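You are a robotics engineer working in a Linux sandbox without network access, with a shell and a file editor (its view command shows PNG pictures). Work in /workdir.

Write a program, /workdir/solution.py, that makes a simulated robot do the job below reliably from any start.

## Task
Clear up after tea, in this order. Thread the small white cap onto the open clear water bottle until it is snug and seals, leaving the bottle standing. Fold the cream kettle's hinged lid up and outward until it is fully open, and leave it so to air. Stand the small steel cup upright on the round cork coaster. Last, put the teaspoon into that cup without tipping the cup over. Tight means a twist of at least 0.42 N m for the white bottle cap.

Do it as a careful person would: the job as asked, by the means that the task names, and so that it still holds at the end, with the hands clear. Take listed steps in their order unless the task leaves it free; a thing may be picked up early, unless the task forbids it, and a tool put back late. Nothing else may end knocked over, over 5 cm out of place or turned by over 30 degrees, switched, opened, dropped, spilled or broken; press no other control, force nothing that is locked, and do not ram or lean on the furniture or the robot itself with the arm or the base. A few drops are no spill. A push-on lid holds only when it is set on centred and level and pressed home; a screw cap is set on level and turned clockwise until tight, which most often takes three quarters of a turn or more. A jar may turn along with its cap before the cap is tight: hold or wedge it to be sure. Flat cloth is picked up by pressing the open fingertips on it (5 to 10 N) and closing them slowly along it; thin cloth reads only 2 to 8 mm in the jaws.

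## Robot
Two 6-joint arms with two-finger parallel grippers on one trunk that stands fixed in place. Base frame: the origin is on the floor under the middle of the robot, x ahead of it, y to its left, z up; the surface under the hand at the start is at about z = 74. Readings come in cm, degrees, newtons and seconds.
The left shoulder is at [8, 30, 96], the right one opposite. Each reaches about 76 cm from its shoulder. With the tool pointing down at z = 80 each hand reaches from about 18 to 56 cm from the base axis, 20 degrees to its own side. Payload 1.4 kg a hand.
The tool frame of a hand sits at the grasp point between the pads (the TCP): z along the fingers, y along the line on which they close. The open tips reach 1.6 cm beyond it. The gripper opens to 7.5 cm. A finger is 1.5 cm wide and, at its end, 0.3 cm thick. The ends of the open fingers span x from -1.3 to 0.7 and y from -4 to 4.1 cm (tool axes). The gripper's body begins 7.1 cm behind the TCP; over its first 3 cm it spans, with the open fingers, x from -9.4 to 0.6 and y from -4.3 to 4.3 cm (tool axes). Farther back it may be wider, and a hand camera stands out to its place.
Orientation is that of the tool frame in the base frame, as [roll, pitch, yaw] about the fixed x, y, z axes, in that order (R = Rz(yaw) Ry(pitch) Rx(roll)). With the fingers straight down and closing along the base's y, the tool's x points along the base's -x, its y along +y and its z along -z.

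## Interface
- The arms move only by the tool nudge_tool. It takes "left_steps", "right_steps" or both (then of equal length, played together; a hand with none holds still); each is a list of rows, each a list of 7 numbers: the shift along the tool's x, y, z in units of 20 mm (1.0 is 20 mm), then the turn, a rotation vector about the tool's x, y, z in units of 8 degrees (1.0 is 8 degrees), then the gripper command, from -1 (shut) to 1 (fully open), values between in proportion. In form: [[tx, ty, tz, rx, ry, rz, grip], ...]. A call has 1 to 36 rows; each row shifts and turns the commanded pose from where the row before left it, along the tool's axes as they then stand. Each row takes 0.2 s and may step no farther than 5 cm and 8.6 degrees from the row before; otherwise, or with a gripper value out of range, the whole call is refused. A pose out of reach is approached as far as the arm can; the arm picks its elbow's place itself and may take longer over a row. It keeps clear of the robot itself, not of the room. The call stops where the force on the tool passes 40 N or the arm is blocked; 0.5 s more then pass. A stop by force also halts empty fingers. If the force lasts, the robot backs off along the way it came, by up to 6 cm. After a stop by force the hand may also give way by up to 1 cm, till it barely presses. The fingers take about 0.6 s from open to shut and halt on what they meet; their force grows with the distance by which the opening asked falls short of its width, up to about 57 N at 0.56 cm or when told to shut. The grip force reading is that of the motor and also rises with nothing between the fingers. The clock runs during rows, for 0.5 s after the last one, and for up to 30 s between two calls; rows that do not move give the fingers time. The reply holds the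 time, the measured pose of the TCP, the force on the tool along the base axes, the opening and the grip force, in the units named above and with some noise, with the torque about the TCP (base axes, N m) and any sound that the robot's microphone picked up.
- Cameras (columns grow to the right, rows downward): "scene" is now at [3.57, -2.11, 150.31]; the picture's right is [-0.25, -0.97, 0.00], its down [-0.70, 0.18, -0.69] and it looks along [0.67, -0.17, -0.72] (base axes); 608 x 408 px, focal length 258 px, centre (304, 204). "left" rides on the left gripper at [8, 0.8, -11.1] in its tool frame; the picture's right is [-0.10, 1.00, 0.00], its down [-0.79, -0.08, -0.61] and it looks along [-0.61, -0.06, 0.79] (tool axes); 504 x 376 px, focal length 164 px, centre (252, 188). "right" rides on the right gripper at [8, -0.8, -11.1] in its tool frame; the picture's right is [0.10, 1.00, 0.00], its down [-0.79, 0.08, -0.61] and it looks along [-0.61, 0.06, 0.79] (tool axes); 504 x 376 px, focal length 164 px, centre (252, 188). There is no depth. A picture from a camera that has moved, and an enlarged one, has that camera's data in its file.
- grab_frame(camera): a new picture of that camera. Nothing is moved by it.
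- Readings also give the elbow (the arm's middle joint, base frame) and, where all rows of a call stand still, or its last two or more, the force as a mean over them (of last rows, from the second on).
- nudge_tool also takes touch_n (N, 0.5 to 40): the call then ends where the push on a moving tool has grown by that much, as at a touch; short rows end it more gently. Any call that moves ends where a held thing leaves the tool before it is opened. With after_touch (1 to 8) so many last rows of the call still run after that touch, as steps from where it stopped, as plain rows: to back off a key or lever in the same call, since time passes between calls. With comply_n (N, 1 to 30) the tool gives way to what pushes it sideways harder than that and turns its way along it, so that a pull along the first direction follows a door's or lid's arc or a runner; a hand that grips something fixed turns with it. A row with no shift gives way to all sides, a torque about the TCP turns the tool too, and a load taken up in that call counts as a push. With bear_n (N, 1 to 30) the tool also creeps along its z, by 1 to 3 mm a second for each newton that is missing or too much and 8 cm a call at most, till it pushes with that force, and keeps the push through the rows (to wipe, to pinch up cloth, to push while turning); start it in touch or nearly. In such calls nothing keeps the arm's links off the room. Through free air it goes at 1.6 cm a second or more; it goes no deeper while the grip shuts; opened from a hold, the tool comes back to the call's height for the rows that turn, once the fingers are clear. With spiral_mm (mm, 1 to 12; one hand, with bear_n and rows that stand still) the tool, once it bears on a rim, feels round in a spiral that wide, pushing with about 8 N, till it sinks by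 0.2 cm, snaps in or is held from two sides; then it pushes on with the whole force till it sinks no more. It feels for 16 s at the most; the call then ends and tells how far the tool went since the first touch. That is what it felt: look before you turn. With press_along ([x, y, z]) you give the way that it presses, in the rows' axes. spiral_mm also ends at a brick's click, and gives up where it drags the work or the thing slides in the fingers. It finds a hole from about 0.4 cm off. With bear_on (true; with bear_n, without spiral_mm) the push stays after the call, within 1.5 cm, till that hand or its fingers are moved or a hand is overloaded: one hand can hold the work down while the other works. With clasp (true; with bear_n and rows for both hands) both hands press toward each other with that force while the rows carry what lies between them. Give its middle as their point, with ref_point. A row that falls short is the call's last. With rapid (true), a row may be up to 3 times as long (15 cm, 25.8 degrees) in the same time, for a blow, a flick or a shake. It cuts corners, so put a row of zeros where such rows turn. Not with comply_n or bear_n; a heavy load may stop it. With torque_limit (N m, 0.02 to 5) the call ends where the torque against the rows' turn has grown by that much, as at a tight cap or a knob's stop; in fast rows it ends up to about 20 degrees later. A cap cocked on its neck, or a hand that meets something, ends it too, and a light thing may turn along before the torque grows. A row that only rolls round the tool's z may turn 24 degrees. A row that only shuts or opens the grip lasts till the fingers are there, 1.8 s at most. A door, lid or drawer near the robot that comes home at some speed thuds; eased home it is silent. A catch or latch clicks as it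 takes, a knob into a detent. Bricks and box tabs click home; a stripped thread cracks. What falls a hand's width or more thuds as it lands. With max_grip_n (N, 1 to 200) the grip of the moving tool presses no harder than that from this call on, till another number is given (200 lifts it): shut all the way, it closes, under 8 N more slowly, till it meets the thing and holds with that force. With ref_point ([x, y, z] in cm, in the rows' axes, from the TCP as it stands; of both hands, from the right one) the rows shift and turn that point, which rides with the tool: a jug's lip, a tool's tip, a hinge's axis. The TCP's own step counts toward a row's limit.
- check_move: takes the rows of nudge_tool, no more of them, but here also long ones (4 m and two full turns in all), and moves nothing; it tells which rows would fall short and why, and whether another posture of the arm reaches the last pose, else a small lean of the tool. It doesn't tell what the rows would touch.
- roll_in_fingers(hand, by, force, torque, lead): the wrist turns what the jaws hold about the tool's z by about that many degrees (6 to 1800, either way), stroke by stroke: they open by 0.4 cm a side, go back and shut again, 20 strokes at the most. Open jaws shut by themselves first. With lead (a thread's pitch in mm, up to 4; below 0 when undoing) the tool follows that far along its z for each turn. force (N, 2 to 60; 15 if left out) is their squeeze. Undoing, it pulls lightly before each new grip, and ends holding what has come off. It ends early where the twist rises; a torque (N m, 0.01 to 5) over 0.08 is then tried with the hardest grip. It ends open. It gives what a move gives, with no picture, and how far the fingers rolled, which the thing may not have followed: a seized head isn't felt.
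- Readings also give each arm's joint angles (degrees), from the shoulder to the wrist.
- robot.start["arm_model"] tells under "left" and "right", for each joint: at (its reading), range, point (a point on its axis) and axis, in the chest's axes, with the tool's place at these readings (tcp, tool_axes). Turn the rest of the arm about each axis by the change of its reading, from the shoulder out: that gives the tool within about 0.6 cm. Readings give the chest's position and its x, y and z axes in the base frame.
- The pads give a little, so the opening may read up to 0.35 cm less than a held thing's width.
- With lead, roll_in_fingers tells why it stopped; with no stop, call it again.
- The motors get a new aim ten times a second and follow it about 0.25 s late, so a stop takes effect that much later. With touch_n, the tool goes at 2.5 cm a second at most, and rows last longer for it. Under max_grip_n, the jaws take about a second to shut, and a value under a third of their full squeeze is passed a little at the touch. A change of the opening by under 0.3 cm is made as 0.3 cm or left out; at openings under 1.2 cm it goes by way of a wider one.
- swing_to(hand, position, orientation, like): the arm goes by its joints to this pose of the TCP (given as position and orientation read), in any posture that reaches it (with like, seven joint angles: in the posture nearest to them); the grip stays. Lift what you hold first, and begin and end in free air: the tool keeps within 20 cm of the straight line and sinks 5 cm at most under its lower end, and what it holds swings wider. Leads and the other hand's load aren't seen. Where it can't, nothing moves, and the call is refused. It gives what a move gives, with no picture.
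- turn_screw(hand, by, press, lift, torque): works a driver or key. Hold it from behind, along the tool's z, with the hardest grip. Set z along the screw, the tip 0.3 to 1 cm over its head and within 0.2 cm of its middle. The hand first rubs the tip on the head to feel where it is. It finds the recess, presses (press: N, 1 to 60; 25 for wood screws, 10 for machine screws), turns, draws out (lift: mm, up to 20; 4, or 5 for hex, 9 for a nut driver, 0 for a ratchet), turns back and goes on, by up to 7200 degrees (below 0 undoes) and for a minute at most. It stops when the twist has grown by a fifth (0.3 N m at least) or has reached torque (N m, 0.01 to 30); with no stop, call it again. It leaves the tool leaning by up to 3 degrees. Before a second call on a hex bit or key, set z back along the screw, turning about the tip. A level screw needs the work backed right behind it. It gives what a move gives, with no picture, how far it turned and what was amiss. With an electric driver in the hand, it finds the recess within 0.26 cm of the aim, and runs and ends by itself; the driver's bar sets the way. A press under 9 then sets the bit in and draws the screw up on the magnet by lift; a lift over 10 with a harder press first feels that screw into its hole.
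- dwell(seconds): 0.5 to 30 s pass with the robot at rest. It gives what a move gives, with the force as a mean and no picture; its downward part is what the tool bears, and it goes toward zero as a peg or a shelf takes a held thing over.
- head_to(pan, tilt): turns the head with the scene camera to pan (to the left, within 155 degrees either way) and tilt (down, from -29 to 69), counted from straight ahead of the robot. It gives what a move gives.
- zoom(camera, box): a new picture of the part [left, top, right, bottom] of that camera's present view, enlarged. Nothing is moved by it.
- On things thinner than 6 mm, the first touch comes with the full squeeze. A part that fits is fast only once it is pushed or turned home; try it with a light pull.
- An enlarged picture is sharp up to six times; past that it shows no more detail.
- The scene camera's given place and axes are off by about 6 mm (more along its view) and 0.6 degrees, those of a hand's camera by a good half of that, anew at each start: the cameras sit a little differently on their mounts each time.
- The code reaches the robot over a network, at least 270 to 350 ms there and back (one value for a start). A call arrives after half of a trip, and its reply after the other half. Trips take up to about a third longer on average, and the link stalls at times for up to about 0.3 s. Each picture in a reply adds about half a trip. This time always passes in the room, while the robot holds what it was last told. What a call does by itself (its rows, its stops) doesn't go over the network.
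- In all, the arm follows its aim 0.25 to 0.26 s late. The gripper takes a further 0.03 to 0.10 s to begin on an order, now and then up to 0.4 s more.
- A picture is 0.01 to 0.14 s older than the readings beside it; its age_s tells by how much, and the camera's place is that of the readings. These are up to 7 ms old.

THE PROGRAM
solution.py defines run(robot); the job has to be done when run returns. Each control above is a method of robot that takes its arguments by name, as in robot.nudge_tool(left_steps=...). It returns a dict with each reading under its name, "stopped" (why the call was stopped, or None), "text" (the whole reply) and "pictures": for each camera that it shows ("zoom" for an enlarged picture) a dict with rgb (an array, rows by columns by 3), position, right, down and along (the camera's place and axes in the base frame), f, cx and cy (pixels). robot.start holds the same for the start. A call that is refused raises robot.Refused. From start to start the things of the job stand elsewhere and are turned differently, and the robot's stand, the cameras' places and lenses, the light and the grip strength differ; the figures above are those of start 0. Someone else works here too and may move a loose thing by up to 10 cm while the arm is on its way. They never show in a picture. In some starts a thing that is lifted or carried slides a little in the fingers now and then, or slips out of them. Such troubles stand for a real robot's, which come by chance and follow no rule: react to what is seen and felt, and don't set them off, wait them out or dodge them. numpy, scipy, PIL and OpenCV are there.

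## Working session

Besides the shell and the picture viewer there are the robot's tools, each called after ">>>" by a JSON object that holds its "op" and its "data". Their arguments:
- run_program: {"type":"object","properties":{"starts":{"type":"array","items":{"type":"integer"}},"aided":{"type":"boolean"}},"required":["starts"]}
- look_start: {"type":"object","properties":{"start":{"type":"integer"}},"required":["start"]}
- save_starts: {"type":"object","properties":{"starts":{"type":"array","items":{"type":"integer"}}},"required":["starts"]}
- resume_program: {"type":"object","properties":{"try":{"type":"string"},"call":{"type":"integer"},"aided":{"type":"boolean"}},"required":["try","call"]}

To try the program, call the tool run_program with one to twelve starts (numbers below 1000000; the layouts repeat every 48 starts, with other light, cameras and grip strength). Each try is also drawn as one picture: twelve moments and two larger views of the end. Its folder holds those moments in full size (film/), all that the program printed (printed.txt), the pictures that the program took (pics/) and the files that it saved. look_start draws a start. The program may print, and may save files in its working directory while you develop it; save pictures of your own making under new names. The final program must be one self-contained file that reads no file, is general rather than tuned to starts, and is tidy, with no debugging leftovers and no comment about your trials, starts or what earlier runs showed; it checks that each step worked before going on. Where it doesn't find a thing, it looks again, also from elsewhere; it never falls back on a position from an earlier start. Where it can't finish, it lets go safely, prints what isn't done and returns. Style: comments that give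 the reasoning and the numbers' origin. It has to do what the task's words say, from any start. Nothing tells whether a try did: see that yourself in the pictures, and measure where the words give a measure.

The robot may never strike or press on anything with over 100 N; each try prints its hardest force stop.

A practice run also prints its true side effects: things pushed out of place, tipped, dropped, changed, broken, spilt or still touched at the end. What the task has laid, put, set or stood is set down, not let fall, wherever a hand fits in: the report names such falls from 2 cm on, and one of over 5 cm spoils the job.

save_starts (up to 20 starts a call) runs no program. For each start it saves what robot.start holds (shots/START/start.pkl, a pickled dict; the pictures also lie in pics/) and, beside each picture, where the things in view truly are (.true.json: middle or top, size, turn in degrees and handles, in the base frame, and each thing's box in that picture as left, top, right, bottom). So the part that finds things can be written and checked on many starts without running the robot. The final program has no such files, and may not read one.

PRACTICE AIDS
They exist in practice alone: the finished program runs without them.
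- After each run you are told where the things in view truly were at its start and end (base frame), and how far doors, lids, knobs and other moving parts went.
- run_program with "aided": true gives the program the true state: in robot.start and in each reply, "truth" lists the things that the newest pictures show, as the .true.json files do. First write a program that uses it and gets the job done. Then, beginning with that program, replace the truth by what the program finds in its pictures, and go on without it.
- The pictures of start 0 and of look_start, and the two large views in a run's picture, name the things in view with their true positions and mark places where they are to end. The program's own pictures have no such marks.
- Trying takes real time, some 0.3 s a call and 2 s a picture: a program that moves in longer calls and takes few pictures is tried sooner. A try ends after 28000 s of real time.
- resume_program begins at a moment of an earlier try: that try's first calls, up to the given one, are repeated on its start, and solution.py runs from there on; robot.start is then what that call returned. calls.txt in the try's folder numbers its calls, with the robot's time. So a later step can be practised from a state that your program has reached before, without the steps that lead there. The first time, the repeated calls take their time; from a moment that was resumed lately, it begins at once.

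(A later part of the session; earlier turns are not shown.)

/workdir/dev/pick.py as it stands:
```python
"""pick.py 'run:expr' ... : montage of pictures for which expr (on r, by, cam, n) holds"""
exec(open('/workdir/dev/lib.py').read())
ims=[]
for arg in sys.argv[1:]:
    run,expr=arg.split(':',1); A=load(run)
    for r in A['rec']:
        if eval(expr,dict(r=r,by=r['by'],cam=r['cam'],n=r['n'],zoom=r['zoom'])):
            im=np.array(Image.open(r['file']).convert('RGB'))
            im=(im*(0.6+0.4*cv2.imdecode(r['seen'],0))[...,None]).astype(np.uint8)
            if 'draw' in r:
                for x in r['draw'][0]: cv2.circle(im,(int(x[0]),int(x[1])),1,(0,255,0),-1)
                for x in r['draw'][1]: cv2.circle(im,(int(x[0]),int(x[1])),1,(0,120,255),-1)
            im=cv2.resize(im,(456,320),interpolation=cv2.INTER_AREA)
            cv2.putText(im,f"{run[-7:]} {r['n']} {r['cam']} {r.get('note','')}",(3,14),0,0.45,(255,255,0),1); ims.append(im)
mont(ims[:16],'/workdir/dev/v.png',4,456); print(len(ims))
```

>>> {"op": "run_program", "data": {"starts": [2,3,4,5,6,7,8,9,10,11,12,13], "aided": true}}

```text
start 2: the program ran to its end; ended at 622 s after 283 calls; force stops 0; side effects: none; picture: runs/024_start2/film.png
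truly, at the start (base frame, cm): water bottle middle [56.1, 4.3, 82.9], turned -26.0 degrees; kettle lid middle [65.7, -9.9, 93.9], turned to -0.0 degrees (shut 0.0, open 82.0); steel cup middle [52.6, -29.0, 76.6], turned -64.0 degrees; coaster middle [46.6, -14.1, 74.3], turned 19.0 degrees; teaspoon middle [33.0, -13.7, 74.7], turned 62.0 degrees; white bottle cap middle [55.4, 16.0, 74.8], turned -180.0 degrees; kettle switch middle [70.9, -19.7, 76.2], turned to -0.0 degrees (shut 0.0, open 14.0); kettle middle [68.5, -10.0, 83.8], turned 0.0 degrees; battery middle [60.5, -56.0, 74.5], turned 90.0 degrees; wipe pack lid middle [74.5, 36.5, 79.0], turned to -0.0 degrees (shut 0.0, open 150.0); wet wipe pack middle [74.5, 36.5, 76.6], turned 112.0 degrees; battery middle [63.0, -56.0, 74.5], turned -100.0 degrees; used battery box middle [58.0, -65.5, 76.2], turned -180.0 degrees; drying cloth middle [77.9, -42.2, 74.1], its own corners [[88.5, -26.3, 74.2], [62.9, -31.3, 74.5], [67.7, -57.2, 74.1], [93.2, -52.1, 74.3]], 100% lying open
truly, at the end (base frame, cm): water bottle middle [56.3, 4.5, 82.9], turned -33.0 degrees; kettle lid middle [70.7, -10.3, 99.6], turned to 81.7 degrees (shut 0.0, open 82.0); steel cup middle [46.2, -14.2, 77.2], turned -61.0 degrees; coaster middle [46.6, -14.1, 74.3], turned 19.0 degrees; teaspoon middle [32.9, -13.9, 74.7], turned 63.0 degrees; battery middle [60.5, -56.0, 74.5], turned 90.0 degrees
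truly, parts that move: kettle lid turns from 0 (shut) to 82 (open) degrees: -0 at the start, -0 to 82 on the way, 81.7 at the end; kettle switch turns from 0 (shut) to 14 (open) degrees: -0 at the start, -0 to -0 on the way, 0 at the end; wipe pack lid turns from 0 (shut) to 150 (open) degrees: -0 at the start, -0 to -0 on the way, -0 at the end

start 3: the program did not end by itself; ended at 431 s after 202 calls; force stops 0; side effects: kettle lid is still touched; picture: runs/024_start3/film.png
truly, at the start (base frame, cm): water bottle middle [41.3, 8.6, 82.9], turned 54.0 degrees; kettle lid middle [64.5, 8.1, 93.9], turned to -0.0 degrees (shut 0.0, open 82.0); steel cup middle [55.5, -23.4, 76.6], turned 111.0 degrees; coaster middle [51.3, -4.7, 74.3], turned 46.0 degrees; teaspoon middle [42.8, -16.1, 74.7], turned 101.0 degrees; white bottle cap middle [38.8, 19.2, 74.8], turned -135.0 degrees; wipe pack lid middle [37.5, 53.8, 79.0], turned to -0.0 degrees (shut 0.0, open 150.0); wet wipe pack middle [37.4, 53.7, 76.6], turned 157.0 degrees; steel flask middle [63.0, 52.9, 84.6], turned 105.0 degrees; kettle middle [66.5, 10.1, 83.8], turned 45.0 degrees; blue bottle cap middle [76.1, 32.2, 89.8], turned -135.0 degrees; frosted bottle middle [76.1, 32.2, 82.1], turned -135.0 degrees; white strainer collar middle [55.5, 64.5, 75.8], turned -135.0 degrees; crumpled wipe middle [48.7, 71.2, 74.8], its own corners [[51.7, 77.5, 74.5], [43.8, 73.5, 75.0], [44.7, 64.2, 74.9], [55.6, 76.0, 74.3]], 51% lying open
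truly, at the end (base frame, cm): water bottle middle [41.7, 8.6, 82.9], turned 48.0 degrees; kettle lid middle [64.5, 8.0, 93.9], turned to -0.0 degrees (shut 0.0, open 82.0); steel cup middle [61.3, -29.5, 76.6], turned 111.0 degrees; coaster middle [51.3, -4.7, 74.3], turned 46.0 degrees; teaspoon middle [42.8, -16.1, 74.7], turned 101.0 degrees; kettle middle [66.5, 10.0, 83.8], turned 46.0 degrees; white bottle cap middle [41.7, 8.6, 91.3], turned 177.0 degrees; kettle switch middle [75.0, 5.0, 76.2], turned to 0.0 degrees (shut 0.0, open 14.0); blue bottle cap middle [76.1, 32.2, 89.8], turned -135.0 degrees; frosted bottle middle [76.1, 32.2, 82.1], turned -135.0 degrees; new toothpick middle [88.9, 22.0, 74.2], turned -114.0 degrees; new toothpick middle [89.5, 22.0, 74.2], turned -115.0 degrees; new toothpick middle [89.9, 21.7, 74.2], turned -116.0 degrees; toothpick tray middle [90.2, 21.6, 74.4], turned -115.0 degrees; new toothpick middle [90.4, 21.4, 74.2], turned -114.0 degrees; new toothpick middle [90.9, 21.3, 74.2], turned -114.0 degrees
truly, parts that move: kettle lid turns from 0 (shut) to 82 (open) degrees: -0 at the start, -0 to -0 on the way, -0 at the end; wipe pack lid turns from 0 (shut) to 150 (open) degrees: -0 at the start, -0 to -0 on the way, -0 at the end; kettle switch turns from 0 (shut) to 14 (open) degrees: -0 at the start, -0 to -0 on the way, 0 at the end

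start 4: the simulator could not run this start; take another

start 5: the program did not end by itself; ended at 85 s after 57 calls; force stops 0; side effects: none; picture: runs/024_start5/film.png
truly, at the start (base frame, cm): water bottle middle [38.9, 8.8, 82.9], turned 59.0 degrees; kettle lid middle [61.6, -4.9, 93.9], turned to -0.0 degrees (shut 0.0, open 82.0); steel cup middle [44.8, -27.7, 76.6], turned 5.0 degrees; coaster middle [45.0, -6.5, 74.3], turned 6.0 degrees; teaspoon middle [28.0, -7.2, 74.7], turned 84.0 degrees; white bottle cap middle [51.3, 21.0, 74.8], turned -180.0 degrees; battery middle [55.5, -51.0, 74.5], turned 90.0 degrees; battery middle [58.0, -51.0, 74.5], turned -100.0 degrees; wipe pack lid middle [69.5, 41.5, 79.0], turned to -0.0 degrees (shut 0.0, open 150.0); kettle switch middle [66.8, -14.7, 76.2], turned to -0.0 degrees (shut 0.0, open 14.0); wet wipe pack middle [69.5, 41.5, 76.6], turned 112.0 degrees; kettle middle [64.4, -5.0, 83.8], turned 0.0 degrees; used battery box middle [53.0, -60.5, 76.2], turned -180.0 degrees; drying cloth middle [72.9, -37.2, 74.1], its own corners [[83.5, -21.3, 74.2], [57.9, -26.3, 74.5], [62.7, -52.2, 74.1], [88.2, -47.1, 74.3]], 100% lying open
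truly, at the end (base frame, cm): water bottle middle [38.9, 8.8, 82.9], turned 59.0 degrees; kettle lid middle [61.6, -4.9, 93.9], turned to -0.0 degrees (shut 0.0, open 82.0); steel cup middle [44.8, -27.7, 76.6], turned 5.0 degrees; coaster middle [45.0, -6.5, 74.3], turned 6.0 degrees; teaspoon middle [28.0, -7.2, 74.7], turned 84.0 degrees; white bottle cap middle [51.3, 21.0, 74.8], turned -180.0 degrees; battery middle [55.5, -51.0, 74.5], turned 90.0 degrees; battery middle [58.0, -51.0, 74.5], turned -100.0 degrees; used battery box middle [53.0, -60.5, 76.2], turned -180.0 degrees
truly, parts that move: kettle lid turns from 0 (shut) to 82 (open) degrees: -0 at the start, -0 to -0 on the way, -0 at the end; wipe pack lid turns from 0 (shut) to 150 (open) degrees: -0 at the start, -0 to -0 on the way, -0 at the end; kettle switch turns from 0 (shut) to 14 (open) degrees: -0 at the start, -0 to -0 on the way, -0 at the end

start 6: the simulator could not run this start; take another

start 7: the program ran to its end; ended at 622 s after 288 calls; force stops 0; side effects: none; picture: runs/024_start7/film.png
truly, at the start (base frame, cm): water bottle middle [47.9, 19.0, 82.9], turned 147.0 degrees; kettle lid middle [69.5, -4.9, 93.9], turned to -0.0 degrees (shut 0.0, open 82.0); steel cup middle [57.3, -26.0, 76.6], turned 154.0 degrees; coaster middle [54.8, -2.4, 74.3], turned 3.0 degrees; teaspoon middle [30.5, -10.5, 74.7], turned -151.0 degrees; white bottle cap middle [59.2, 21.0, 74.8], turned -180.0 degrees; battery middle [60.5, -51.0, 74.5], turned 90.0 degrees; used battery box middle [58.0, -60.5, 76.2], turned -180.0 degrees; wipe pack lid middle [74.5, 41.5, 79.0], turned to -0.0 degrees (shut 0.0, open 150.0); wet wipe pack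 middle [74.5, 41.5, 76.6], turned 112.0 degrees; kettle switch middle [74.7, -14.7, 76.2], turned to -0.0 degrees (shut 0.0, open 14.0); kettle middle [72.3, -5.0, 83.8], turned 0.0 degrees; drying cloth middle [77.9, -37.2, 74.1], its own corners [[88.5, -21.3, 74.2], [62.9, -26.3, 74.5], [67.7, -52.2, 74.1], [93.2, -47.1, 74.3]], 100% lying open
truly, at the end (base frame, cm): water bottle middle [48.3, 19.0, 82.9], turned 152.0 degrees; kettle lid middle [74.9, -5.1, 99.6], turned to 82.0 degrees (shut 0.0, open 82.0); steel cup middle [54.5, -1.8, 77.2], turned -131.0 degrees; coaster middle [54.8, -2.4, 74.3], turned 3.0 degrees; teaspoon middle [56.1, 0.6, 79.4], turned -123.0 degrees; white bottle cap middle [48.3, 19.0, 91.3], turned 34.0 degrees; used battery box middle [58.0, -60.5, 76.2], turned -180.0 degrees; battery middle [63.0, -51.0, 74.5], turned -100.0 degrees
truly, parts that move: kettle lid turns from 0 (shut) to 82 (open) degrees: -0 at the start, -0 to 82 on the way, 82 at the end; wipe pack lid turns from 0 (shut) to 150 (open) degrees: -0 at the start, -0 to -0 on the way, -0 at the end; kettle switch turns from 0 (shut) to 14 (open) degrees: -0 at the start, -0 to -0 on the way, 0 at the end

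start 8: the program did not end by itself; ended at 77 s after 45 calls; force stops 0; side effects: none; picture: runs/024_start8/film.png
truly, at the start (base frame, cm): water bottle middle [58.5, 13.4, 82.9], turned -94.0 degrees; kettle lid middle [61.3, -1.1, 93.9], turned to -0.0 degrees (shut 0.0, open 82.0); steel cup middle [55.0, -20.7, 76.6], turned -31.0 degrees; coaster middle [44.4, -5.8, 74.3], turned -70.0 degrees; teaspoon middle [34.1, -2.9, 74.7], turned 82.0 degrees; white bottle cap middle [51.0, 24.8, 74.8], turned -180.0 degrees; battery middle [63.0, -51.0, 74.5], turned -100.0 degrees; kettle switch middle [66.5, -10.9, 76.2], turned to -0.0 degrees (shut 0.0, open 14.0); used battery box middle [58.0, -60.5, 76.2], turned -180.0 degrees; wipe pack lid middle [74.5, 41.5, 79.0], turned to -0.0 degrees (shut 0.0, open 150.0); kettle middle [64.1, -1.2, 83.8], turned 0.0 degrees; wet wipe pack middle [74.5, 41.5, 76.6], turned 112.0 degrees; drying cloth middle [77.9, -37.2, 74.1], its own corners [[88.5, -21.3, 74.2], [62.9, -26.3, 74.5], [67.7, -52.2, 74.1], [93.2, -47.1, 74.3]], 100% lying open
truly, at the end (base frame, cm): water bottle middle [58.5, 13.4, 82.9], turned -94.0 degrees; kettle lid middle [61.3, -1.1, 93.9], turned to -0.0 degrees (shut 0.0, open 82.0); steel cup middle [55.0, -20.7, 76.6], turned -31.0 degrees; coaster middle [44.4, -5.8, 74.3], turned -70.0 degrees; teaspoon middle [34.1, -2.9, 74.7], turned 82.0 degrees; white bottle cap middle [51.0, 24.8, 74.8], turned -180.0 degrees; battery middle [60.5, -51.0, 74.5], turned 90.0 degrees; used battery box middle [58.0, -60.5, 76.2], turned -180.0 degrees; battery middle [63.0, -51.0, 74.5], turned -100.0 degrees
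truly, parts that move: kettle lid turns from 0 (shut) to 82 (open) degrees: -0 at the start, -0 to -0 on the way, -0 at the end; kettle switch turns from 0 (shut) to 14 (open) degrees: -0 at the start, -0 to -0 on the way, -0 at the end; wipe pack lid turns from 0 (shut) to 150 (open) degrees: -0 at the start, -0 to -0 on the way, -0 at the end

start 9: the program ran to its end; ended at 598 s after 264 calls; force stops 0; side effects: none; picture: runs/024_start9/film.png
truly, at the start (base frame, cm): water bottle middle [41.8, 15.5, 82.9], turned -170.0 degrees; kettle lid middle [61.3, -8.4, 93.9], turned to -0.0 degrees (shut 0.0, open 82.0); steel cup middle [41.4, -25.2, 76.6], turned 55.0 degrees; coaster middle [42.4, -7.6, 74.3], turned -68.0 degrees; teaspoon middle [29.9, 3.6, 74.7], turned 118.0 degrees; white bottle cap middle [51.0, 17.5, 74.8], turned -180.0 degrees; kettle switch middle [66.5, -18.2, 76.2], turned to -0.0 degrees (shut 0.0, open 14.0); battery middle [60.5, -51.0, 74.5], turned 90.0 degrees; kettle middle [64.1, -8.5, 83.8], turned 0.0 degrees; battery middle [63.0, -51.0, 74.5], turned -100.0 degrees; used battery box middle [58.0, -60.5, 76.2], turned -180.0 degrees; wipe pack lid middle [74.5, 41.5, 79.0], turned to -0.0 degrees (shut 0.0, open 150.0); wet wipe pack middle [74.5, 41.5, 76.6], turned 112.0 degrees; drying cloth middle [77.9, -37.2, 74.1], its own corners [[88.5, -21.3, 74.2], [62.9, -26.3, 74.5], [67.7, -52.2, 74.1], [93.2, -47.1, 74.3]], 100% lying open
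truly, at the end (base frame, cm): water bottle middle [42.0, 15.7, 82.9], turned -171.0 degrees; kettle lid middle [66.3, -8.8, 99.6], turned to 81.8 degrees (shut 0.0, open 82.0); steel cup middle [42.6, -7.1, 77.2], turned 72.0 degrees; coaster middle [42.4, -7.6, 74.3], turned -68.0 degrees; teaspoon middle [42.7, -10.0, 79.4], turned 90.0 degrees; white bottle cap middle [42.0, 15.7, 91.3], turned 95.0 degrees; battery middle [60.5, -51.0, 74.5], turned 90.0 degrees; used battery box middle [58.0, -60.5, 76.2], turned -180.0 degrees
truly, parts that move: kettle lid turns from 0 (shut) to 82 (open) degrees: -0 at the start, -0 to 82 on the way, 81.8 at the end; kettle switch turns from 0 (shut) to 14 (open) degrees: -0 at the start, -0 to -0 on the way, 0 at the end; wipe pack lid turns from 0 (shut) to 150 (open) degrees: -0 at the start, -0 to -0 on the way, -0 at the end

start 10: the simulator could not run this start; take another

start 11: the program ran to its end; ended at 594 s after 282 calls; force stops 0; side effects: none; picture: runs/024_start11/film.png
truly, at the start (base frame, cm): water bottle middle [40.5, 18.6, 82.9], turned 3.0 degrees; kettle lid middle [61.3, -7.0, 93.9], turned to -0.0 degrees (shut 0.0, open 82.0); steel cup middle [42.8, -36.4, 76.6], turned -60.0 degrees; coaster middle [42.3, -3.1, 74.3], turned -88.0 degrees; teaspoon middle [30.8, -2.0, 74.7], turned 69.0 degrees; white bottle cap middle [51.0, 18.9, 74.8], turned -180.0 degrees; kettle switch middle [66.5, -16.8, 76.2], turned to -0.0 degrees (shut 0.0, open 14.0); kettle middle [64.1, -7.1, 83.8], turned 0.0 degrees; wipe pack lid middle [74.5, 31.5, 79.0], turned to -0.0 degrees (shut 0.0, open 150.0); wet wipe pack middle [74.5, 31.5, 76.6], turned 112.0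 degrees; battery middle [60.5, -61.0, 74.5], turned 90.0 degrees; battery middle [63.0, -61.0, 74.5], turned -100.0 degrees; drying cloth middle [77.9, -47.2, 74.1], its own corners [[88.5, -31.3, 74.2], [62.9, -36.3, 74.5], [67.7, -62.2, 74.1], [93.2, -57.1, 74.3]], 100% lying open
truly, at the end (base frame, cm): water bottle middle [41.5, 19.3, 82.9], turned 28.0 degrees; kettle lid middle [66.1, -7.4, 99.6], turned to 82.0 degrees (shut 0.0, open 82.0); steel cup middle [50.2, -34.8, 76.6], turned -58.0 degrees; coaster middle [42.3, -3.1, 74.3], turned -88.0 degrees; teaspoon middle [50.4, -37.8, 78.8], turned 86.0 degrees; white bottle cap middle [41.5, 19.3, 91.3], turned 92.0 degrees
truly, parts that move: kettle lid turns from 0 (shut) to 82 (open) degrees: -0 at the start, -0 to 82 on the way, 82 at the end; kettle switch turns from 0 (shut) to 14 (open) degrees: -0 at the start, -0 to -0 on the way, 0 at the end; wipe pack lid turns from 0 (shut) to 150 (open) degrees: -0 at the start, -0 to -0 on the way, -0 at the end

start 12: the program ran to its end; ended at 609 s after 298 calls; force stops 0; side effects: none; picture: runs/024_start12/film.png
truly, at the start (base frame, cm): water bottle middle [62.4, 18.3, 82.9], turned -105.0 degrees; kettle lid middle [67.7, 0.1, 93.9], turned to -0.0 degrees (shut 0.0, open 82.0); steel cup middle [52.4, -16.5, 76.6], turned 57.0 degrees; coaster middle [51.4, 3.8, 74.3], turned 146.0 degrees; teaspoon middle [37.0, 1.1, 74.7], turned -101.0 degrees; white bottle cap middle [57.4, 26.0, 74.8], turned -180.0 degrees; used battery box middle [53.0, -55.5, 76.2], turned -180.0 degrees; wipe pack lid middle [69.5, 46.5, 79.0], turned to -0.0 degrees (shut 0.0, open 150.0); drying cloth middle [72.9, -32.2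, 74.1], its own corners [[83.5, -16.3, 74.2], [57.9, -21.3, 74.5], [62.7, -47.2, 74.1], [88.2, -42.1, 74.3]], 100% lying open; wet wipe pack middle [69.5, 46.5, 76.6], turned 112.0 degrees; kettle switch middle [72.9, -9.7, 76.2], turned to -0.0 degrees (shut 0.0, open 14.0); kettle middle [70.5, 0.0, 83.8], turned 0.0 degrees
truly, at the end (base frame, cm): water bottle middle [61.7, 18.4, 82.9], turned -110.0 degrees; kettle lid middle [73.0, 0.3, 99.6], turned to 82.0 degrees (shut 0.0, open 82.0); steel cup middle [51.0, 3.6, 77.2], turned 50.0 degrees; coaster middle [51.4, 3.8, 74.3], turned 146.0 degrees; teaspoon middle [51.7, 6.4, 79.4], turned -106.0 degrees; battery middle [55.5, -46.0, 74.5], turned 90.0 degrees; used battery box middle [53.0, -55.5, 76.2], turned -180.0 degrees; battery middle [58.0, -46.0, 74.5], turned -100.0 degrees; white bottle cap middle [61.7, 18.4, 91.5], turned -35.0 degrees
truly, parts that move: kettle lid turns from 0 (shut) to 82 (open) degrees: -0 at the start, -0 to 82 on the way, 82 at the end; wipe pack lid turns from 0 (shut) to 150 (open) degrees: -0 at the start, -0 to -0 on the way, -0 at the end; kettle switch turns from 0 (shut) to 14 (open) degrees: -0 at the start, -0 to -0 on the way, 0 at the end; flat remote power key slides from 0 (shut) to 1 (open) mm: -0 at the start, -0 to -0 on the way, -0 at the end

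start 13: the program did not end by itself; ended at 74 s after 45 calls; force stops 0; side effects: none; picture: runs/024_start13/film.png
truly, at the start (base frame, cm): water bottle middle [48.0, 10.0, 82.9], turned -99.0 degrees; kettle lid middle [72.2, -4.9, 93.9], turned to -0.0 degrees (shut 0.0, open 82.0); steel cup middle [58.1, -13.5, 76.6], turned -105.0 degrees; coaster middle [57.0, -1.2, 74.3], turned 78.0 degrees; teaspoon middle [34.1, -7.1, 74.7], turned -164.0 degrees; white bottle cap middle [61.9, 21.0, 74.8], turned -180.0 degrees; battery middle [60.5, -51.0, 74.5], turned 90.0 degrees; used battery box middle [58.0, -60.5, 76.2], turned -180.0 degrees; wipe pack lid middle [74.5, 41.5, 79.0], turned to -0.0 degrees (shut 0.0, open 150.0); wet wipe pack middle [74.5, 41.5, 76.6], turned 112.0 degrees; drying cloth middle [77.9, -37.2, 74.1], its own corners [[88.5, -21.3, 74.2], [62.9, -26.3, 74.5], [67.7, -52.2, 74.1], [93.2, -47.1, 74.3]], 100% lying open; kettle switch middle [77.4, -14.7, 76.2], turned to -0.0 degrees (shut 0.0, open 14.0); kettle middle [75.0, -5.0, 83.8], turned 0.0 degrees
truly, at the end (base frame, cm): water bottle middle [48.0, 10.0, 82.9], turned -99.0 degrees; kettle lid middle [72.2, -4.9, 93.9], turned to -0.0 degrees (shut 0.0, open 82.0); steel cup middle [58.1, -13.5, 76.6], turned -105.0 degrees; coaster middle [57.0, -1.2, 74.3], turned 78.0 degrees; teaspoon middle [34.1, -7.1, 74.7], turned -164.0 degrees; battery middle [60.5, -51.0, 74.5], turned 90.0 degrees; used battery box middle [58.0, -60.5, 76.2], turned -180.0 degrees; white bottle cap middle [61.9, 21.0, 74.8], turned -180.0 degrees; battery middle [63.0, -51.0, 74.5], turned -100.0 degrees
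truly, parts that move: kettle lid turns from 0 (shut) to 82 (open) degrees: -0 at the start, -0 to -0 on the way, -0 at the end; wipe pack lid turns from 0 (shut) to 150 (open) degrees: -0 at the start, -0 to -0 on the way, -0 at the end; kettle switch turns from 0 (shut) to 14 (open) degrees: -0 at the start, -0 to -0 on the way, -0 at the end
```

```bash
cd /workdir; free -m; nproc; cat /sys/fs/cgroup/memory.max /sys/fs/cgroup/memory.peak /sys/fs/cgroup/memory.events 2>/dev/null; df -h /workdir /tmp | cat; for s in 3 5 8 13; do echo "== $s"; ls runs/024_start$s; cat runs/024_start$s/printed.txt | tail -3; tail -2 runs/024_start$s/calls.txt | cut -c1-150; tail -2 runs/024_start$s/log.txt | cut -c1-200; done; du -sh runs
```

```text
               total        used        free      shared  buff/cache   available
Mem:            3984         273        3803          13          62        3711
Swap:              0           0           0
2
Filesystem      Size  Used Avail Use% Mounted on
/dev/vda        252G  2.6G   79G   4% /
/dev/vda        252G  2.6G   79G   4% /
== 3
calls.txt
film
film.png
log.txt
pics
printed.txt
solution.py
201 423.5 s nudge_tool
202 430.6 s nudge_tool
  #200 421.6 l n=8 [62.64  7.28 96.15] F [-6.7, 4.9, -0.2] T [-0.02, -0.04, 0.09] g 4.95 0.0  
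  #201 423.5 l n=1 [62.69  7.51 96.3 ] F [-2.3, 0.6, 2.2] T [-0.09, -0.05, 0.02] g 2.24 59.9 {'max_grip_n': 200} 
== 5
calls.txt
film
film.png
log.txt
pics
printed.txt
solution.py
56 84.2 s zoom
57 84.7 s zoom
  #38 65.0 r n=1 [ 27.09 -38.05  96.89] F [-0.7, 0.0, -3.2] T [0.09, -0.03, 0.02] g 7.51 0.0  
STEP screw the cap onto the bottle
== 8
calls.txt
film
film.png
log.txt
pics
printed.txt
solution.py
44 76.2 s zoom
45 76.7 s zoom
  #34 61.0 r n=20 [ 26.05 -24.02  97.97] F [2.3, 0.5, 2.5] T [-0.06, 0.03, 0.05] g 7.49 0.1  
  #36 64.5 r n=10 [ 27.19 -38.08  96.86] F [-0.2, -0.4, 0.1] T [0.09, 0.01, 0.1] g 7.49 0.1  
== 13
calls.txt
film
film.png
log.txt
pics
printed.txt
solution.py
44 72.8 s zoom
45 73.4 s zoom
  #34 59.9 r n=20 [ 26.11 -23.98  97.95] F [-0.3, 0.8, 0.7] T [-0.04, -0.04, 0.05] g 7.5 0.0  
  #36 63.4 r n=10 [ 27.2 -38.   96.9] F [-3.1, 2.1, -2.6] T [0.01, 0.0, 0.05] g 7.5 0.0  
1.1G	runs
```

```bash
cd /workdir && for s in 2 11; do echo "== $s"; grep -v '^  #' runs/024_start$s/log.txt | grep -v '^tug\|^stroke\|^press\|^prop\|^push\|^take the' | cut -c1-210; done
```

```text
== 2
STEP screw the cap onto the bottle
hold 46.0 91.0 12.7 1.02 -0.16
again bottle scene [56.9   4.27 74.  ] [56.89  4.27 74.  ] 1.0 0.881578947368421 water bottle:[56.1, 4.3, 82.9] y-26.0 t0
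held bottle [56.89  4.27 74.  ] [56.85  4.22 91.9 ] 0.9529411764705882 0.5555555555555556 water bottle:[56.1, 4.3, 83.0] y-26.0 t0
cap [ 35.  10. -65.] 2.2227849356325495 1.9383333333333335
again cap left [56.18 16.05 74.  ] [56.18 16.09 74.  ] 1.0 1.0 white bottle cap:[55.4, 16.0, 74.8] y-180.0 t0
in hand cap 4.2 1.0 0.6538461538461539 [-0.08  0.1  -0.01 -0.   -0.24  0.  ] [55.99 16.24 76.74] white bottle cap:[55.3, 16.2, 77.6] y-180.0 t1
in hand cap 4.2 0.29411764705882354 0.6415094339622641 [-0.1   0.02 -0.03  0.   -2.67  0.  ] [56.77  4.45 94.88] white bottle cap:[55.8, 4.5, 94.9] y-129.0 t1
in hand cap 4.2 0.55 0.32075471698113206 [-1.02  0.   -0.25 -0.   -3.93 -0.  ] [56.89  4.22 91.  ] white bottle cap:[56.1, 4.4, 91.8] y-130.0 t1
in hand cap 4.2 0.0 0.057692307692307696 [ 0. -0.  0. -0.  0. -0.] [57.03  4.65 89.9 ] white bottle cap:[56.5, 4.7, 91.3] y133.0 t1
STEP open the kettle's lid
again kettle scene [ 66.2  -10.11  74.  ] [ 66.2  -10.13  74.  ] 0.9378238341968912 0.7095588235294118 kettle:[68.5, -10.0, 83.8] y0.0 t0
STEP stand the cup on the coaster
cup plan right -15.0 0.0 -1.0 0.0 1.9882862151060872
again cup right [ 53.35 -29.15  74.  ] [ 53.33 -29.13  74.  ] 1.0 0.8461538461538461 steel cup:[52.6, -29.0, 76.6] y-64.0 t0
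in hand cup 0.53 1.0 0.5833333333333334 [ 0.37 -0.29  0.8   0.    6.13 -0.  ] [ 53.31 -29.09  76.49] steel cup:[52.2, -29.1, 78.4] y-64.0 t8
in hand cup 0.49 0.84 0.5952380952380952 [ 0.18 -0.28  0.76  0.    4.28  0.  ] [ 47.19 -14.14  77.55] steel cup:[46.2, -14.4, 79.4] y-61.0 t7
in hand cup 0.49 1.0 0.5833333333333334 [ 0.38 -0.29  0.79  0.    6.32 -0.  ] [ 47.48 -14.14  75.52] steel cup:[46.4, -14.4, 77.5] y-61.0 t6
cup stands [-0.3  -0.15  0.  ] 0.9888888888888889 1.0 steel cup:[46.2, -14.2, 77.2] y-61.0 t0 coaster:[46.6, -14.1, 74.3] y19.0 t0
STEP put the spoon into the cup
spoon plan right 0.0 0.0 120.0 2.552732563552916
again spoon right [ 33.6  -13.76  74.  ] [ 33.62 -13.89  74.  ] 0.8363636363636363 1.0 teaspoon:[33.0, -13.7, 74.7] y62.0 t0
in hand spoon 0.0 0.7727272727272727 0.22 [ 0.02 -0.03  0.01  0.   -0.3  -0.  ] [ 34.04 -13.8   77.32] teaspoon:[32.9, -13.9, 74.7] y63.0 t5
in hand spoon 0.0 0.0 0.22 [-0.  0.  0. -0.  0.  0.] [ 49.48 -18.69  86.46] teaspoon:[32.9, -13.9, 74.7] y63.0 t5
in hand spoon 0.0 0.0 0.22 [ 0.  0.  0.  0. -0.  0.] [ 48.88 -17.43  79.37] teaspoon:[32.9, -13.9, 74.7] y63.0 t5
spoon in [ 48.82 -17.5   79.4 ] teaspoon:[32.9, -13.9, 74.7] y63.0 t5 steel cup:[46.2, -14.2, 77.2] y-61.0 t0
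== 11
STEP screw the cap onto the bottle
hold 6.0 79.0 10.0 1.6 -1.1
again bottle scene [40.33 19.19 74.  ] [40.35 19.2  74.  ] 0.905982905982906 0.8181818181818182 water bottle:[40.5, 18.6, 82.9] y3.0 t0
held bottle [40.35 19.2  74.  ] [41.41 19.76 91.9 ] 0.6461538461538462 0.4421768707482993 water bottle:[41.5, 19.1, 83.0] y26.0 t1
cap [  0.  45. -80.] 1.887994745287953 0.9
again cap left [50.95 19.5  74.  ] [50.95 19.59 74.  ] 1.0 1.0 white bottle cap:[51.0, 18.9, 74.8] y-180.0 t0
in hand cap 4.16 1.0 0.5789473684210527 [0.14 0.06 0.09 0.   0.51 0.  ] [50.46 19.64 76.46] white bottle cap:[50.6, 18.9, 77.1] y-180.0 t1
in hand cap 4.16 0.75 0.2631578947368421 [0.17 0.04 0.07 0.   0.33 0.  ] [41.05 19.8  94.77] white bottle cap:[41.1, 19.2, 95.4] y176.0 t1
in hand cap 4.16 0.05 0.05263157894736842 [ 0.07 -0.    0.03 -0.    0.12 -0.  ] [41.29 19.66 91.03] white bottle cap:[41.4, 19.2, 91.8] y177.0 t0
in hand cap 4.19 0.0 0.0 [-0. -0. -0. -0. -0. -0.] [41.04 19.77 90.53] white bottle cap:[41.6, 19.3, 91.3] y92.0 t0
STEP open the kettle's lid
again kettle scene [61.08 -6.72 74.  ] [61.07 -6.71 74.  ] 0.921875 0.7032967032967034 kettle:[64.1, -7.1, 83.8] y0.0 t0
STEP stand the cup on the coaster
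cup plan right 0.0 0.0 1.0 30.0 2.8517357322688097
again cup right [ 42.82 -36.39  74.  ] [ 42.76 -36.36  74.  ] 1.0 0.8804347826086957 steel cup:[42.8, -36.4, 76.6] y-60.0 t0
in hand cup 0.0 0.05555555555555555 0.627906976744186 [-0.13  0.01 -0.02  0.    0.69  0.  ] [ 42.54 -36.32  76.73] steel cup:[50.2, -34.9, 76.6] y-58.0 t0
in hand cup 0.0 0.2037037037037037 0.6206896551724138 [0.04 0.06 0.14 0.   0.97 0.  ] [42.07 -2.53 77.58] steel cup:[50.2, -34.9, 76.6] y-58.0 t0
in hand cup 0.0 0.25 0.6436781609195402 [ 0.23 -0.04 -0.02  0.    0.66  0.  ] [42.32 -2.5  74.37] steel cup:[50.2, -34.9, 76.6] y-58.0 t0
cup stands [-1.98  0.25  0.  ] 0.44565217391304346 1.0 steel cup:[50.2, -34.9, 76.6] y-58.0 t0 coaster:[42.3, -3.1, 74.3] y-88.0 t0
STEP put the spoon into the cup
spoon plan right 0.0 0.0 90.0 2.5528931005352042
again spoon right [30.52 -1.64 74.  ] [30.54 -1.65 74.  ] 0.9090909090909091 1.0 teaspoon:[30.8, -2.0, 74.7] y69.0 t0
in hand spoon 0.7 1.0 0.19801980198019803 [ 0.01 -0.01 -0.01 -0.    0.32 -0.  ] [30.63 -1.77 76.8 ] teaspoon:[30.8, -2.0, 77.5] y68.0 t1
in hand spoon 0.7 0.95 0.19 [-0.03 -0.03 -0.01 -0.    0.38 -0.  ] [ 50.25 -40.09  85.87] teaspoon:[50.6, -39.8, 86.2] y90.0 t47
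in hand spoon 0.7 0.95 0.19 [-0.03 -0.02 -0.01  0.    0.32  0.  ] [ 50.63 -38.36  79.12] teaspoon:[50.9, -38.3, 79.5] y88.0 t47
spoon in [ 50.32 -38.47  78.8 ] teaspoon:[50.4, -37.8, 78.8] y86.0 t41 steel cup:[50.2, -34.8, 76.6] y-58.0 t0
```

```bash
cd /workdir && (dmesg 2>/dev/null | grep -i -E 'oom|killed' | tail -5); grep -n -A14 'again cup' runs/024_start11/log.txt | cut -c1-170; grep -n -A12 'again spoon' runs/024_start2/log.txt | cut -c1-250; grep -B3 -A16 'again cap' runs/024_start2/log.txt | cut -c1-200
```

```text
166:again cup right [ 42.82 -36.39  74.  ] [ 42.76 -36.36  74.  ] 1.0 0.8804347826086957 steel cup:[42.8, -36.4, 76.6] y-60.0 t0
167-  #211 486.7 r n=3 [ 42.15 -32.85  81.05] F [-0.8, -1.3, 1.3] T [0.03, 0.01, -0.03] g 3.01 0.1  
168-  #212 488.7 r n=5 [ 42.04 -32.66  78.48] F [-1.5, 0.2, 1.1] T [0.03, 0.06, 0.01] g 3.01 0.1  
169-  #213 489.9 r n=1 [ 41.96 -32.82  78.35] F [3.3, 0.2, -1.3] T [0.04, -0.01, 0.05] g 3.01 0.0  
170-  #214 491.1 r n=1 [ 41.9  -32.79  78.57] F [-1.1, 1.3, -1.8] T [-0.03, -0.03, -0.05] g 3.01 0.0  
171-  #215 492.4 r n=1 [ 42.28 -32.74  78.54] F [1.3, -0.7, -0.6] T [0.03, 0.05, 0.03] g 3.01 0.0  
172-  #216 493.6 r n=1 [ 42.14 -32.75  78.51] F [0.6, 0.9, -1.1] T [-0.02, -0.02, -0.01] g 3.01 0.1  
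173-  #217 495.7 r n=1 [ 41.93 -32.75  78.58] F [-0.2, 0.3, -1.9] T [0.0, -0.02, -0.03] g 0.0 28.8 {'max_grip_n': 25} 
174-  #218 497.7 r n=4 [ 41.73 -32.7   81.31] F [1.7, -0.2, -2.6] T [0.0, -0.05, 0.04] g 0.0 29.1  
175-in hand cup 0.0 0.05555555555555555 0.627906976744186 [-0.13  0.01 -0.02  0.    0.69  0.  ] [ 42.54 -36.32  76.73] steel cup:[50.2, -34.9, 76.6] y-58.0 t0
176-  #221 504.8 r n=23 [39.78  0.41 82.15] F [-8.6, -7.7, 0.2] T [0.08, 0.02, -0.07] g 0.0 29.3  
177-in hand cup 0.0 0.2037037037037037 0.6206896551724138 [0.04 0.06 0.14 0.   0.97 0.  ] [42.07 -2.53 77.58] steel cup:[50.2, -34.9, 76.6] y-58.0 t0
178-  #226 509.2 r n=2 [39.95  0.32 79.89] F [-4.6, -3.7, 1.3] T [-0.05, -0.02, -0.05] g 0.0 28.7  
179-  #227 510.4 r n=1 [40.14  0.07 80.43] F [-3.3, -1.4, -1.1] T [0.04, 0.03, -0.04] g 0.0 29.0  
180-  #228 511.6 r n=1 [40.09  0.43 79.95] F [4.4, 4.3, -0.7] T [-0.03, 0.01, 0.06] g 0.0 29.1  
211:again spoon right [ 33.6  -13.76  74.  ] [ 33.62 -13.89  74.  ] 0.8363636363636363 1.0 teaspoon:[33.0, -13.7, 74.7] y62.0 t0
212-  #264 585.3 r n=3 [ 32.06 -17.03  78.22] F [0.4, -0.1, 2.1] T [-0.01, 0.07, -0.06] g 2.97 0.1  
213-  #265 587.4 r n=5 [ 32.01 -16.93  75.76] F [0.5, 0.1, 1.9] T [0.01, 0.08, 0.02] g 2.97 0.0  
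214-  #266 589.9 r n=1 [ 31.9  -16.93  75.68] F [0.2, -1.0, 1.5] T [0.05, 0.04, 0.01] g 0.73 22.3 {'max_grip_n': 25} 
215-  #267 591.8 r n=4 [ 32.29 -16.85  78.96] F [-0.2, 0.5, -0.2] T [-0.06, 0.04, -0.05] g 0.0 38.0  stopped in row 4 (right hand): the held thing left the tool; the commanded pose is now the measured one
216-in hand spoon 0.0 0.7727272727272727 0.22 [ 0.02 -0.03  0.01  0.   -0.3  -0.  ] [ 34.04 -13.8   77.32] teaspoon:[32.9, -13.9, 74.7] y63.0 t5
217-  #270 598.0 r n=18 [ 50.1  -19.92  90.08] F [-0.8, -1.4, 0.8] T [0.09, 0.05, -0.03] g 0.0 38.0  
218-in hand spoon 0.0 0.0 0.22 [-0.  0.  0. -0.  0.  0.] [ 49.48 -18.69  86.46] teaspoon:[32.9, -13.9, 74.7] y63.0 t5
219-  #275 603.6 r n=7 [ 50.08 -20.    84.87] F [-3.5, -3.8, 2.8] T [0.01, 0.07, 0.01] g 0.0 37.6  
220-  #276 606.3 r n=8 [ 49.47 -18.64  83.  ] F [-2.0, -2.3, 1.8] T [-0.03, 0.08, -0.01] g 0.0 37.6  
221-in hand spoon 0.0 0.0 0.22 [ 0.  0.  0.  0. -0.  0.] [ 48.88 -17.43  79.37] teaspoon:[32.9, -13.9, 74.7] y63.0 t5
222-  #279 609.0 r n=1 [ 49.48 -18.65  83.02] F [-2.5, -2.7, 0.7] T [-0.02, 0.07, 0.02] g 0.0 37.7  
223-  #280 610.5 r n=1 [ 49.55 -18.6   83.  ] F [-1.4, -1.3, 0.5] T [0.02, 0.08, 0.01] g 2.48 0.2  
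  #68 120.0 l n=1 [27.96 38.92 97.31] F [-1.4, 0.2, 0.2] T [0.01, 0.03, 0.0] g 6.51 0.0  
  #69 125.8 l n=23 [55.88 16.42 82.4 ] F [-3.9, 0.5, 0.6] T [0.04, 0.02, 0.01] g 6.51 0.3  
  #70 127.1 l n=1 [55.47 16.68 81.98] F [-0.9, -0.7, 0.7] T [0.0, -0.07, 0.07] g 6.51 0.0  
again cap left [56.18 16.05 74.  ] [56.18 16.09 74.  ] 1.0 1.0 white bottle cap:[55.4, 16.0, 74.8] y-180.0 t0
  #73 130.3 l n=3 [55.62 16.65 78.56] F [0.2, -0.6, 1.8] T [0.04, 0.07, 0.04] g 6.51 0.0  
  #74 132.4 l n=5 [55.61 16.8  75.91] F [0.9, -0.6, 3.2] T [0.03, 0.1, 0.02] g 6.51 0.0  
  #75 133.7 l n=1 [55.25 16.52 75.79] F [1.7, 0.7, -1.1] T [-0.03, -0.03, -0.04] g 6.51 0.0  
  #76 134.9 l n=1 [55.5  16.77 75.89] F [-2.7, -0.6, 1.0] T [0.02, 0.04, 0.01] g 6.51 0.1  
  #77 137.1 l n=1 [55.64 16.85 75.98] F [-2.9, 0.0, 1.1] T [0.03, 0.04, 0.0] g 4.2 40.5 {'max_grip_n': 45} 
  #78 139.0 l n=4 [55.47 16.99 78.73] F [-0.2, -0.4, -2.2] T [-0.05, -0.05, 0.0] g 4.2 40.9  
in hand cap 4.2 1.0 0.6538461538461539 [-0.08  0.1  -0.01 -0.   -0.24  0.  ] [55.99 16.24 76.74] white bottle cap:[55.3, 16.2, 77.6] y-180.0 t1
  #81 145.3 l n=18 [55.58  4.3  96.32] F [-3.9, 2.7, -1.2] T [-0.08, 0.04, -0.09] g 4.2 40.3  
  #82 146.8 l n=1 [55.85  4.52 96.86] F [3.9, -2.2, 1.1] T [0.0, 0.15, -0.09] g 4.2 40.6  
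in hand cap 4.2 0.29411764705882354 0.6415094339622641 [-0.1   0.02 -0.03  0.   -2.67  0.  ] [56.77  4.45 94.88] white bottle cap:[55.8, 4.5, 94.9] y-129.0 t1
  #86 150.5 l n=2 [55.71  4.39 93.97] F [0.2, -0.8, 0.6] T [0.0, 0.0, 0.03] g 4.2 40.8  
  #87 151.8 l n=1 [56.16  4.32 94.75] F [-6.3, 3.7, -3.1] T [0.01, -0.05, 0.03] g 4.2 40.0  
  #88 153.2 l n=1 [55.75  4.31 93.86] F [12.0, -8.2, 3.6] T [0.06, 0.09, -0.03] g 4.2 41.0  
  #89 154.8 l n=1 [56.01  4.42 94.63] F [9.1, -4.4, 2.0] T [0.08, 0.07, -0.06] g 4.2 41.1  
  #90 156.0 l n=1 [55.83  4.29 94.62] F [-1.8, 1.2, -1.2] T [0.05, -0.03, 0.08] g 4.2 40.6  
  #91 157.4 l n=1 [56.04  4.21 94.3 ] F [6.4, -4.2, 1.9] T [-0.06, 0.09, 0.02] g 4.2 40.7  
```

```bash
cd /workdir && for s in 7 9 12; do echo "== $s"; grep -v '^  #' runs/024_start$s/log.txt | grep '^in hand\|^held\|^again\|stopped\|SETB' | cut -c1-190; done; python3 dev/pick.py "024_start2:'in_hand' in by and cam!='scene' or by[2]=='cap_bottle'" "024_start11:'in_hand' in by and n>200 and n<240"
```

```text
== 7
again bottle scene [47.46 18.94 74.  ] [47.5  18.96 74.  ] 0.8421052631578947 0.7651006711409396 water bottle:[47.9, 19.0, 82.9] y147.0 t0
held bottle [47.5  18.96 74.  ] [47.81 19.17 91.9 ] 0.8372093023255814 0.28859060402684567 water bottle:[48.2, 19.2, 83.0] y156.0 t1
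again cap left [58.87 20.92 74.  ] [58.79 20.91 74.  ] 1.0 1.0 white bottle cap:[59.2, 21.0, 74.8] y-180.0 t0
in hand cap 4.2 1.0 0.6964285714285714 [ 0.09 -0.06  0.02 -0.    0.88 -0.  ] [58.46 20.98 76.42] white bottle cap:[58.8, 21.0, 77.2] y180.0 t1
in hand cap 4.2 0.9565217391304348 0.4107142857142857 [ 0.1  -0.06  0.02 -0.    0.42 -0.  ] [47.8  19.19 94.66] white bottle cap:[48.1, 18.9, 95.4] y-123.0 t0
in hand cap 4.2 0.8 0.2857142857142857 [ 0.1  -0.03  0.02  0.    0.17  0.  ] [47.86 19.18 91.86] white bottle cap:[48.2, 18.9, 92.7] y-123.0 t1
stroke 564.5559900682142 stopped in row 24 (left hand): the torque grew by the amount asked; the commanded pose is now the measured one [ 0.1   0.03 16.09] 4.18
in hand cap 4.18 0.0 0.0 [ 0.  0. -0.  0. -0.  0.] [47.91 19.2  90.09] white bottle cap:[48.4, 19.0, 91.3] y34.0 t1
again kettle scene [68.89 -5.28 74.  ] [68.89 -5.29 74.  ] 0.9128205128205128 0.7169117647058824 kettle:[72.3, -5.0, 83.8] y0.0 t0
again cup right [ 56.89 -26.44  74.  ] [ 56.94 -26.41  74.  ] 0.975 0.8695652173913043 steel cup:[57.3, -26.0, 76.6] y154.0 t0
in hand cup 0.63 0.7446808510638298 0.5465116279069767 [-0.79  0.21  0.16  0.   -0.2   0.  ] [ 57.06 -26.35  77.29] steel cup:[57.2, -25.2, 79.7] y161.0 t2
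in hand cup 0.63 1.0 0.5402298850574713 [-0.94  0.26  0.26 -0.   -0.8  -0.  ] [54.19 -2.82 77.56] steel cup:[54.2, -2.1, 80.1] y-131.0 t3
in hand cup 0.63 1.0 0.5517241379310345 [-0.94  0.26  0.25 -0.   -0.77  0.  ] [54.46 -2.52 74.61] steel cup:[54.6, -1.8, 77.3] y-131.0 t2
again spoon right [ 29.79 -10.75  74.  ] [ 29.89 -10.65  74.  ] 0.8793103448275862 1.0 teaspoon:[30.5, -10.5, 74.7] y-151.0 t0
in hand spoon 0.67 0.868421052631579 0.6785714285714286 [-0.03  0.04  0.17  0.   -2.21 -0.  ] [ 29.96 -10.68  77.05] teaspoon:[30.5, -10.4, 77.7] y-151.0 t0
in hand spoon 0.67 0.95 0.5357142857142857 [ 0.16  0.03  0.1   0.   -1.28  0.  ] [56.86  2.32 86.71] teaspoon:[57.1, 2.4, 87.0] y-120.0 t44
in hand spoon 0.67 0.55 0.1 [ 0.01  0.03 -0.01  0.    0.12 -0.  ] [56.17  1.13 79.49] teaspoon:[56.3, 1.2, 79.8] y-121.0 t43
== 9
again bottle scene [42.58 16.05 74.  ] [42.61 16.06 74.  ] 0.9752066115702479 0.8461538461538461 water bottle:[41.8, 15.5, 82.9] y-170.0 t0
held bottle [42.61 16.06 74.  ] [42.76 16.37 91.9 ] 0.7454545454545455 0.3819444444444444 water bottle:[41.9, 15.7, 83.0] y-170.0 t1
again cap left [51.8  18.14 74.  ] [51.88 18.14 74.  ] 1.0 1.0 white bottle cap:[51.0, 17.5, 74.8] y-180.0 t0
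in hand cap 4.18 1.0 0.5689655172413793 [-0.2  -0.08 -0.08 -0.   -0.32 -0.  ] [51.59 18.18 76.55] white bottle cap:[50.8, 17.5, 77.3] y180.0 t1
in hand cap 4.18 0.85 0.29310344827586204 [-0.2  -0.07 -0.07  0.   -0.6  -0.  ] [42.73 16.41 94.68] white bottle cap:[41.9, 16.0, 95.5] y-173.0 t1
in hand cap 4.18 0.8 0.27586206896551724 [-0.19 -0.06 -0.07 -0.   -0.51  0.  ] [42.78 16.3  90.93] white bottle cap:[42.0, 15.8, 91.8] y-173.0 t0
stroke 452.2275503681988 stopped in row 29 (left hand): the torque grew by the amount asked; the commanded pose is now the measured one [-0.02 -0.09 16.42] 4.18
in hand cap 4.18 0.0 0.0 [ 0.  0. -0.  0.  0.  0.] [42.74 16.28 90.42] white bottle cap:[42.2, 15.8, 91.3] y95.0 t1
again kettle scene [62.04 -8.12 74.  ] [62.04 -8.11 74.  ] 0.9528795811518325 0.7022058823529411 kettle:[64.1, -8.5, 83.8] y0.0 t0
again cup right [ 42.33 -25.08  74.  ] [ 42.28 -25.03  74.  ] 1.0 0.8695652173913043 steel cup:[41.4, -25.2, 76.6] y55.0 t0
in hand cup 0.61 1.0 0.5402298850574713 [-0.59  0.18  0.17  0.   -0.72  0.  ] [ 42.19 -25.11  76.67] steel cup:[41.7, -24.8, 79.2] y60.0 t1
in hand cup 0.61 0.9791666666666666 0.5581395348837209 [-0.31  0.18  0.23 -0.    2.08  0.  ] [43.19 -7.21 77.48] steel cup:[42.6, -7.0, 80.0] y72.0 t2
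in hand cup 0.61 1.0 0.5465116279069767 [-0.58  0.17  0.17  0.   -0.35 -0.  ] [43.28 -7.29 74.74] steel cup:[42.7, -7.0, 77.3] y72.0 t1
again spoon left [30.55  4.02 74.  ] [30.49  4.06 74.  ] 1.0 1.0 teaspoon:[29.9, 3.6, 74.7] y118.0 t0
in hand spoon 0.68 0.9577464788732394 0.6396396396396397 [-0.21 -0.04  0.09 -0.   -1.68 -0.  ] [30.39  4.43 76.68] teaspoon:[29.7, 3.7, 77.4] y117.0 t1
in hand spoon 0.68 0.8771929824561403 0.5181818181818182 [-0.11 -0.05  0.03  0.   -0.82  0.  ] [ 43.65 -11.84  86.31] teaspoon:[42.6, -12.2, 86.8] y89.0 t44
in hand spoon 0.68 0.3 0.07272727272727272 [-0.02 -0.09 -0.04 -0.    0.25 -0.  ] [ 43.66 -10.44  79.29] teaspoon:[42.6, -10.7, 79.9] y89.0 t44
== 12
again bottle scene [62.63 18.58 74.  ] [62.64 18.58 74.  ] 0.9758064516129032 0.779874213836478 water bottle:[62.4, 18.3, 82.9] y-105.0 t0
held bottle [62.64 18.58 74.  ] [62.62 18.58 91.9 ] 0.9710144927536232 0.4339622641509434 water bottle:[62.4, 18.3, 83.0] y-105.0 t0
again cap left [57.55 26.31 74.  ] [57.54 26.29 74.  ] 1.0 1.0 white bottle cap:[57.4, 26.0, 74.8] y-180.0 t0
in hand cap 4.2 0.7647058823529411 0.6538461538461539 [-0.    0.01 -0.03 -0.   -0.32  0.  ] [57.39 26.39 76.56] white bottle cap:[57.2, 26.0, 77.3] y180.0 t1
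in hand cap 4.2 0.6285714285714286 0.6730769230769231 [-0.05 -0.02 -0.03  0.   -1.6   0.  ] [62.29 18.74 95.22] white bottle cap:[62.2, 18.4, 96.1] y-92.0 t1
in hand cap 4.2 0.0 0.0 [0. 0. 0. 0. 0. 0.] [62.56 18.56 91.03] white bottle cap:[62.5, 18.3, 91.8] y-92.0 t1
stroke 302.0226396230439 stopped in row 6 (left hand): the torque grew by the amount asked; the commanded pose is now the measured one [ 0.34  0.5  15.13] 4.2
in hand cap 4.2 0.0 0.0 [ 0.  0. -0.  0. -0. -0.] [62.96 19.08 89.13] white bottle cap:[62.5, 18.7, 91.6] y-35.0 t3
again kettle scene [67.59  0.1  74.  ] [67.6   0.12 74.  ] 0.9209039548022598 0.6483516483516484 kettle:[70.5, 0.0, 83.8] y0.0 t0
again cup right [ 52.53 -16.52  74.  ] [ 52.47 -16.55  74.  ] 0.9615384615384616 0.8571428571428571 steel cup:[52.4, -16.5, 76.6] y57.0 t0
in hand cup 0.63 0.9130434782608695 0.5476190476190477 [-0.44 -0.18  0.25 -0.    2.43 -0.  ] [ 52.21 -16.54  76.64] steel cup:[51.8, -17.0, 79.1] y51.0 t2
in hand cup 0.63 0.782608695652174 0.5476190476190477 [-0.42 -0.17  0.3  -0.    2.9   0.  ] [51.31  4.02 77.61] steel cup:[51.0, 3.5, 80.2] y50.0 t2
in hand cup 0.63 1.0 0.5529411764705883 [-0.73 -0.15  0.19 -0.    0.13  0.  ] [51.39  4.06 74.8 ] steel cup:[51.0, 3.5, 77.3] y50.0 t2
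again spoon right [36.87  1.19 74.  ] [36.96  1.16 74.  ] 0.9913793103448276 1.0 teaspoon:[37.0, 1.1, 74.7] y-101.0 t0
in hand spoon 0.7 0.9736842105263158 0.6909090909090909 [ 0.04 -0.03  0.12  0.   -0.73  0.  ] [37.1   1.16 76.65] teaspoon:[37.0, 1.1, 77.3] y-101.0 t0
in hand spoon 0.7 0.9661016949152542 0.5363636363636364 [ 0.15 -0.06  0.08  0.   -0.3  -0.  ] [52.58  8.54 86.43] teaspoon:[52.3, 8.1, 86.8] y-106.0 t43
in hand spoon 0.7 0.5 0.1 [ 0.03 -0.08  0.03  0.   -0.25 -0.  ] [52.11  7.33 79.32] teaspoon:[51.8, 6.8, 79.7] y-106.0 t43
19
```

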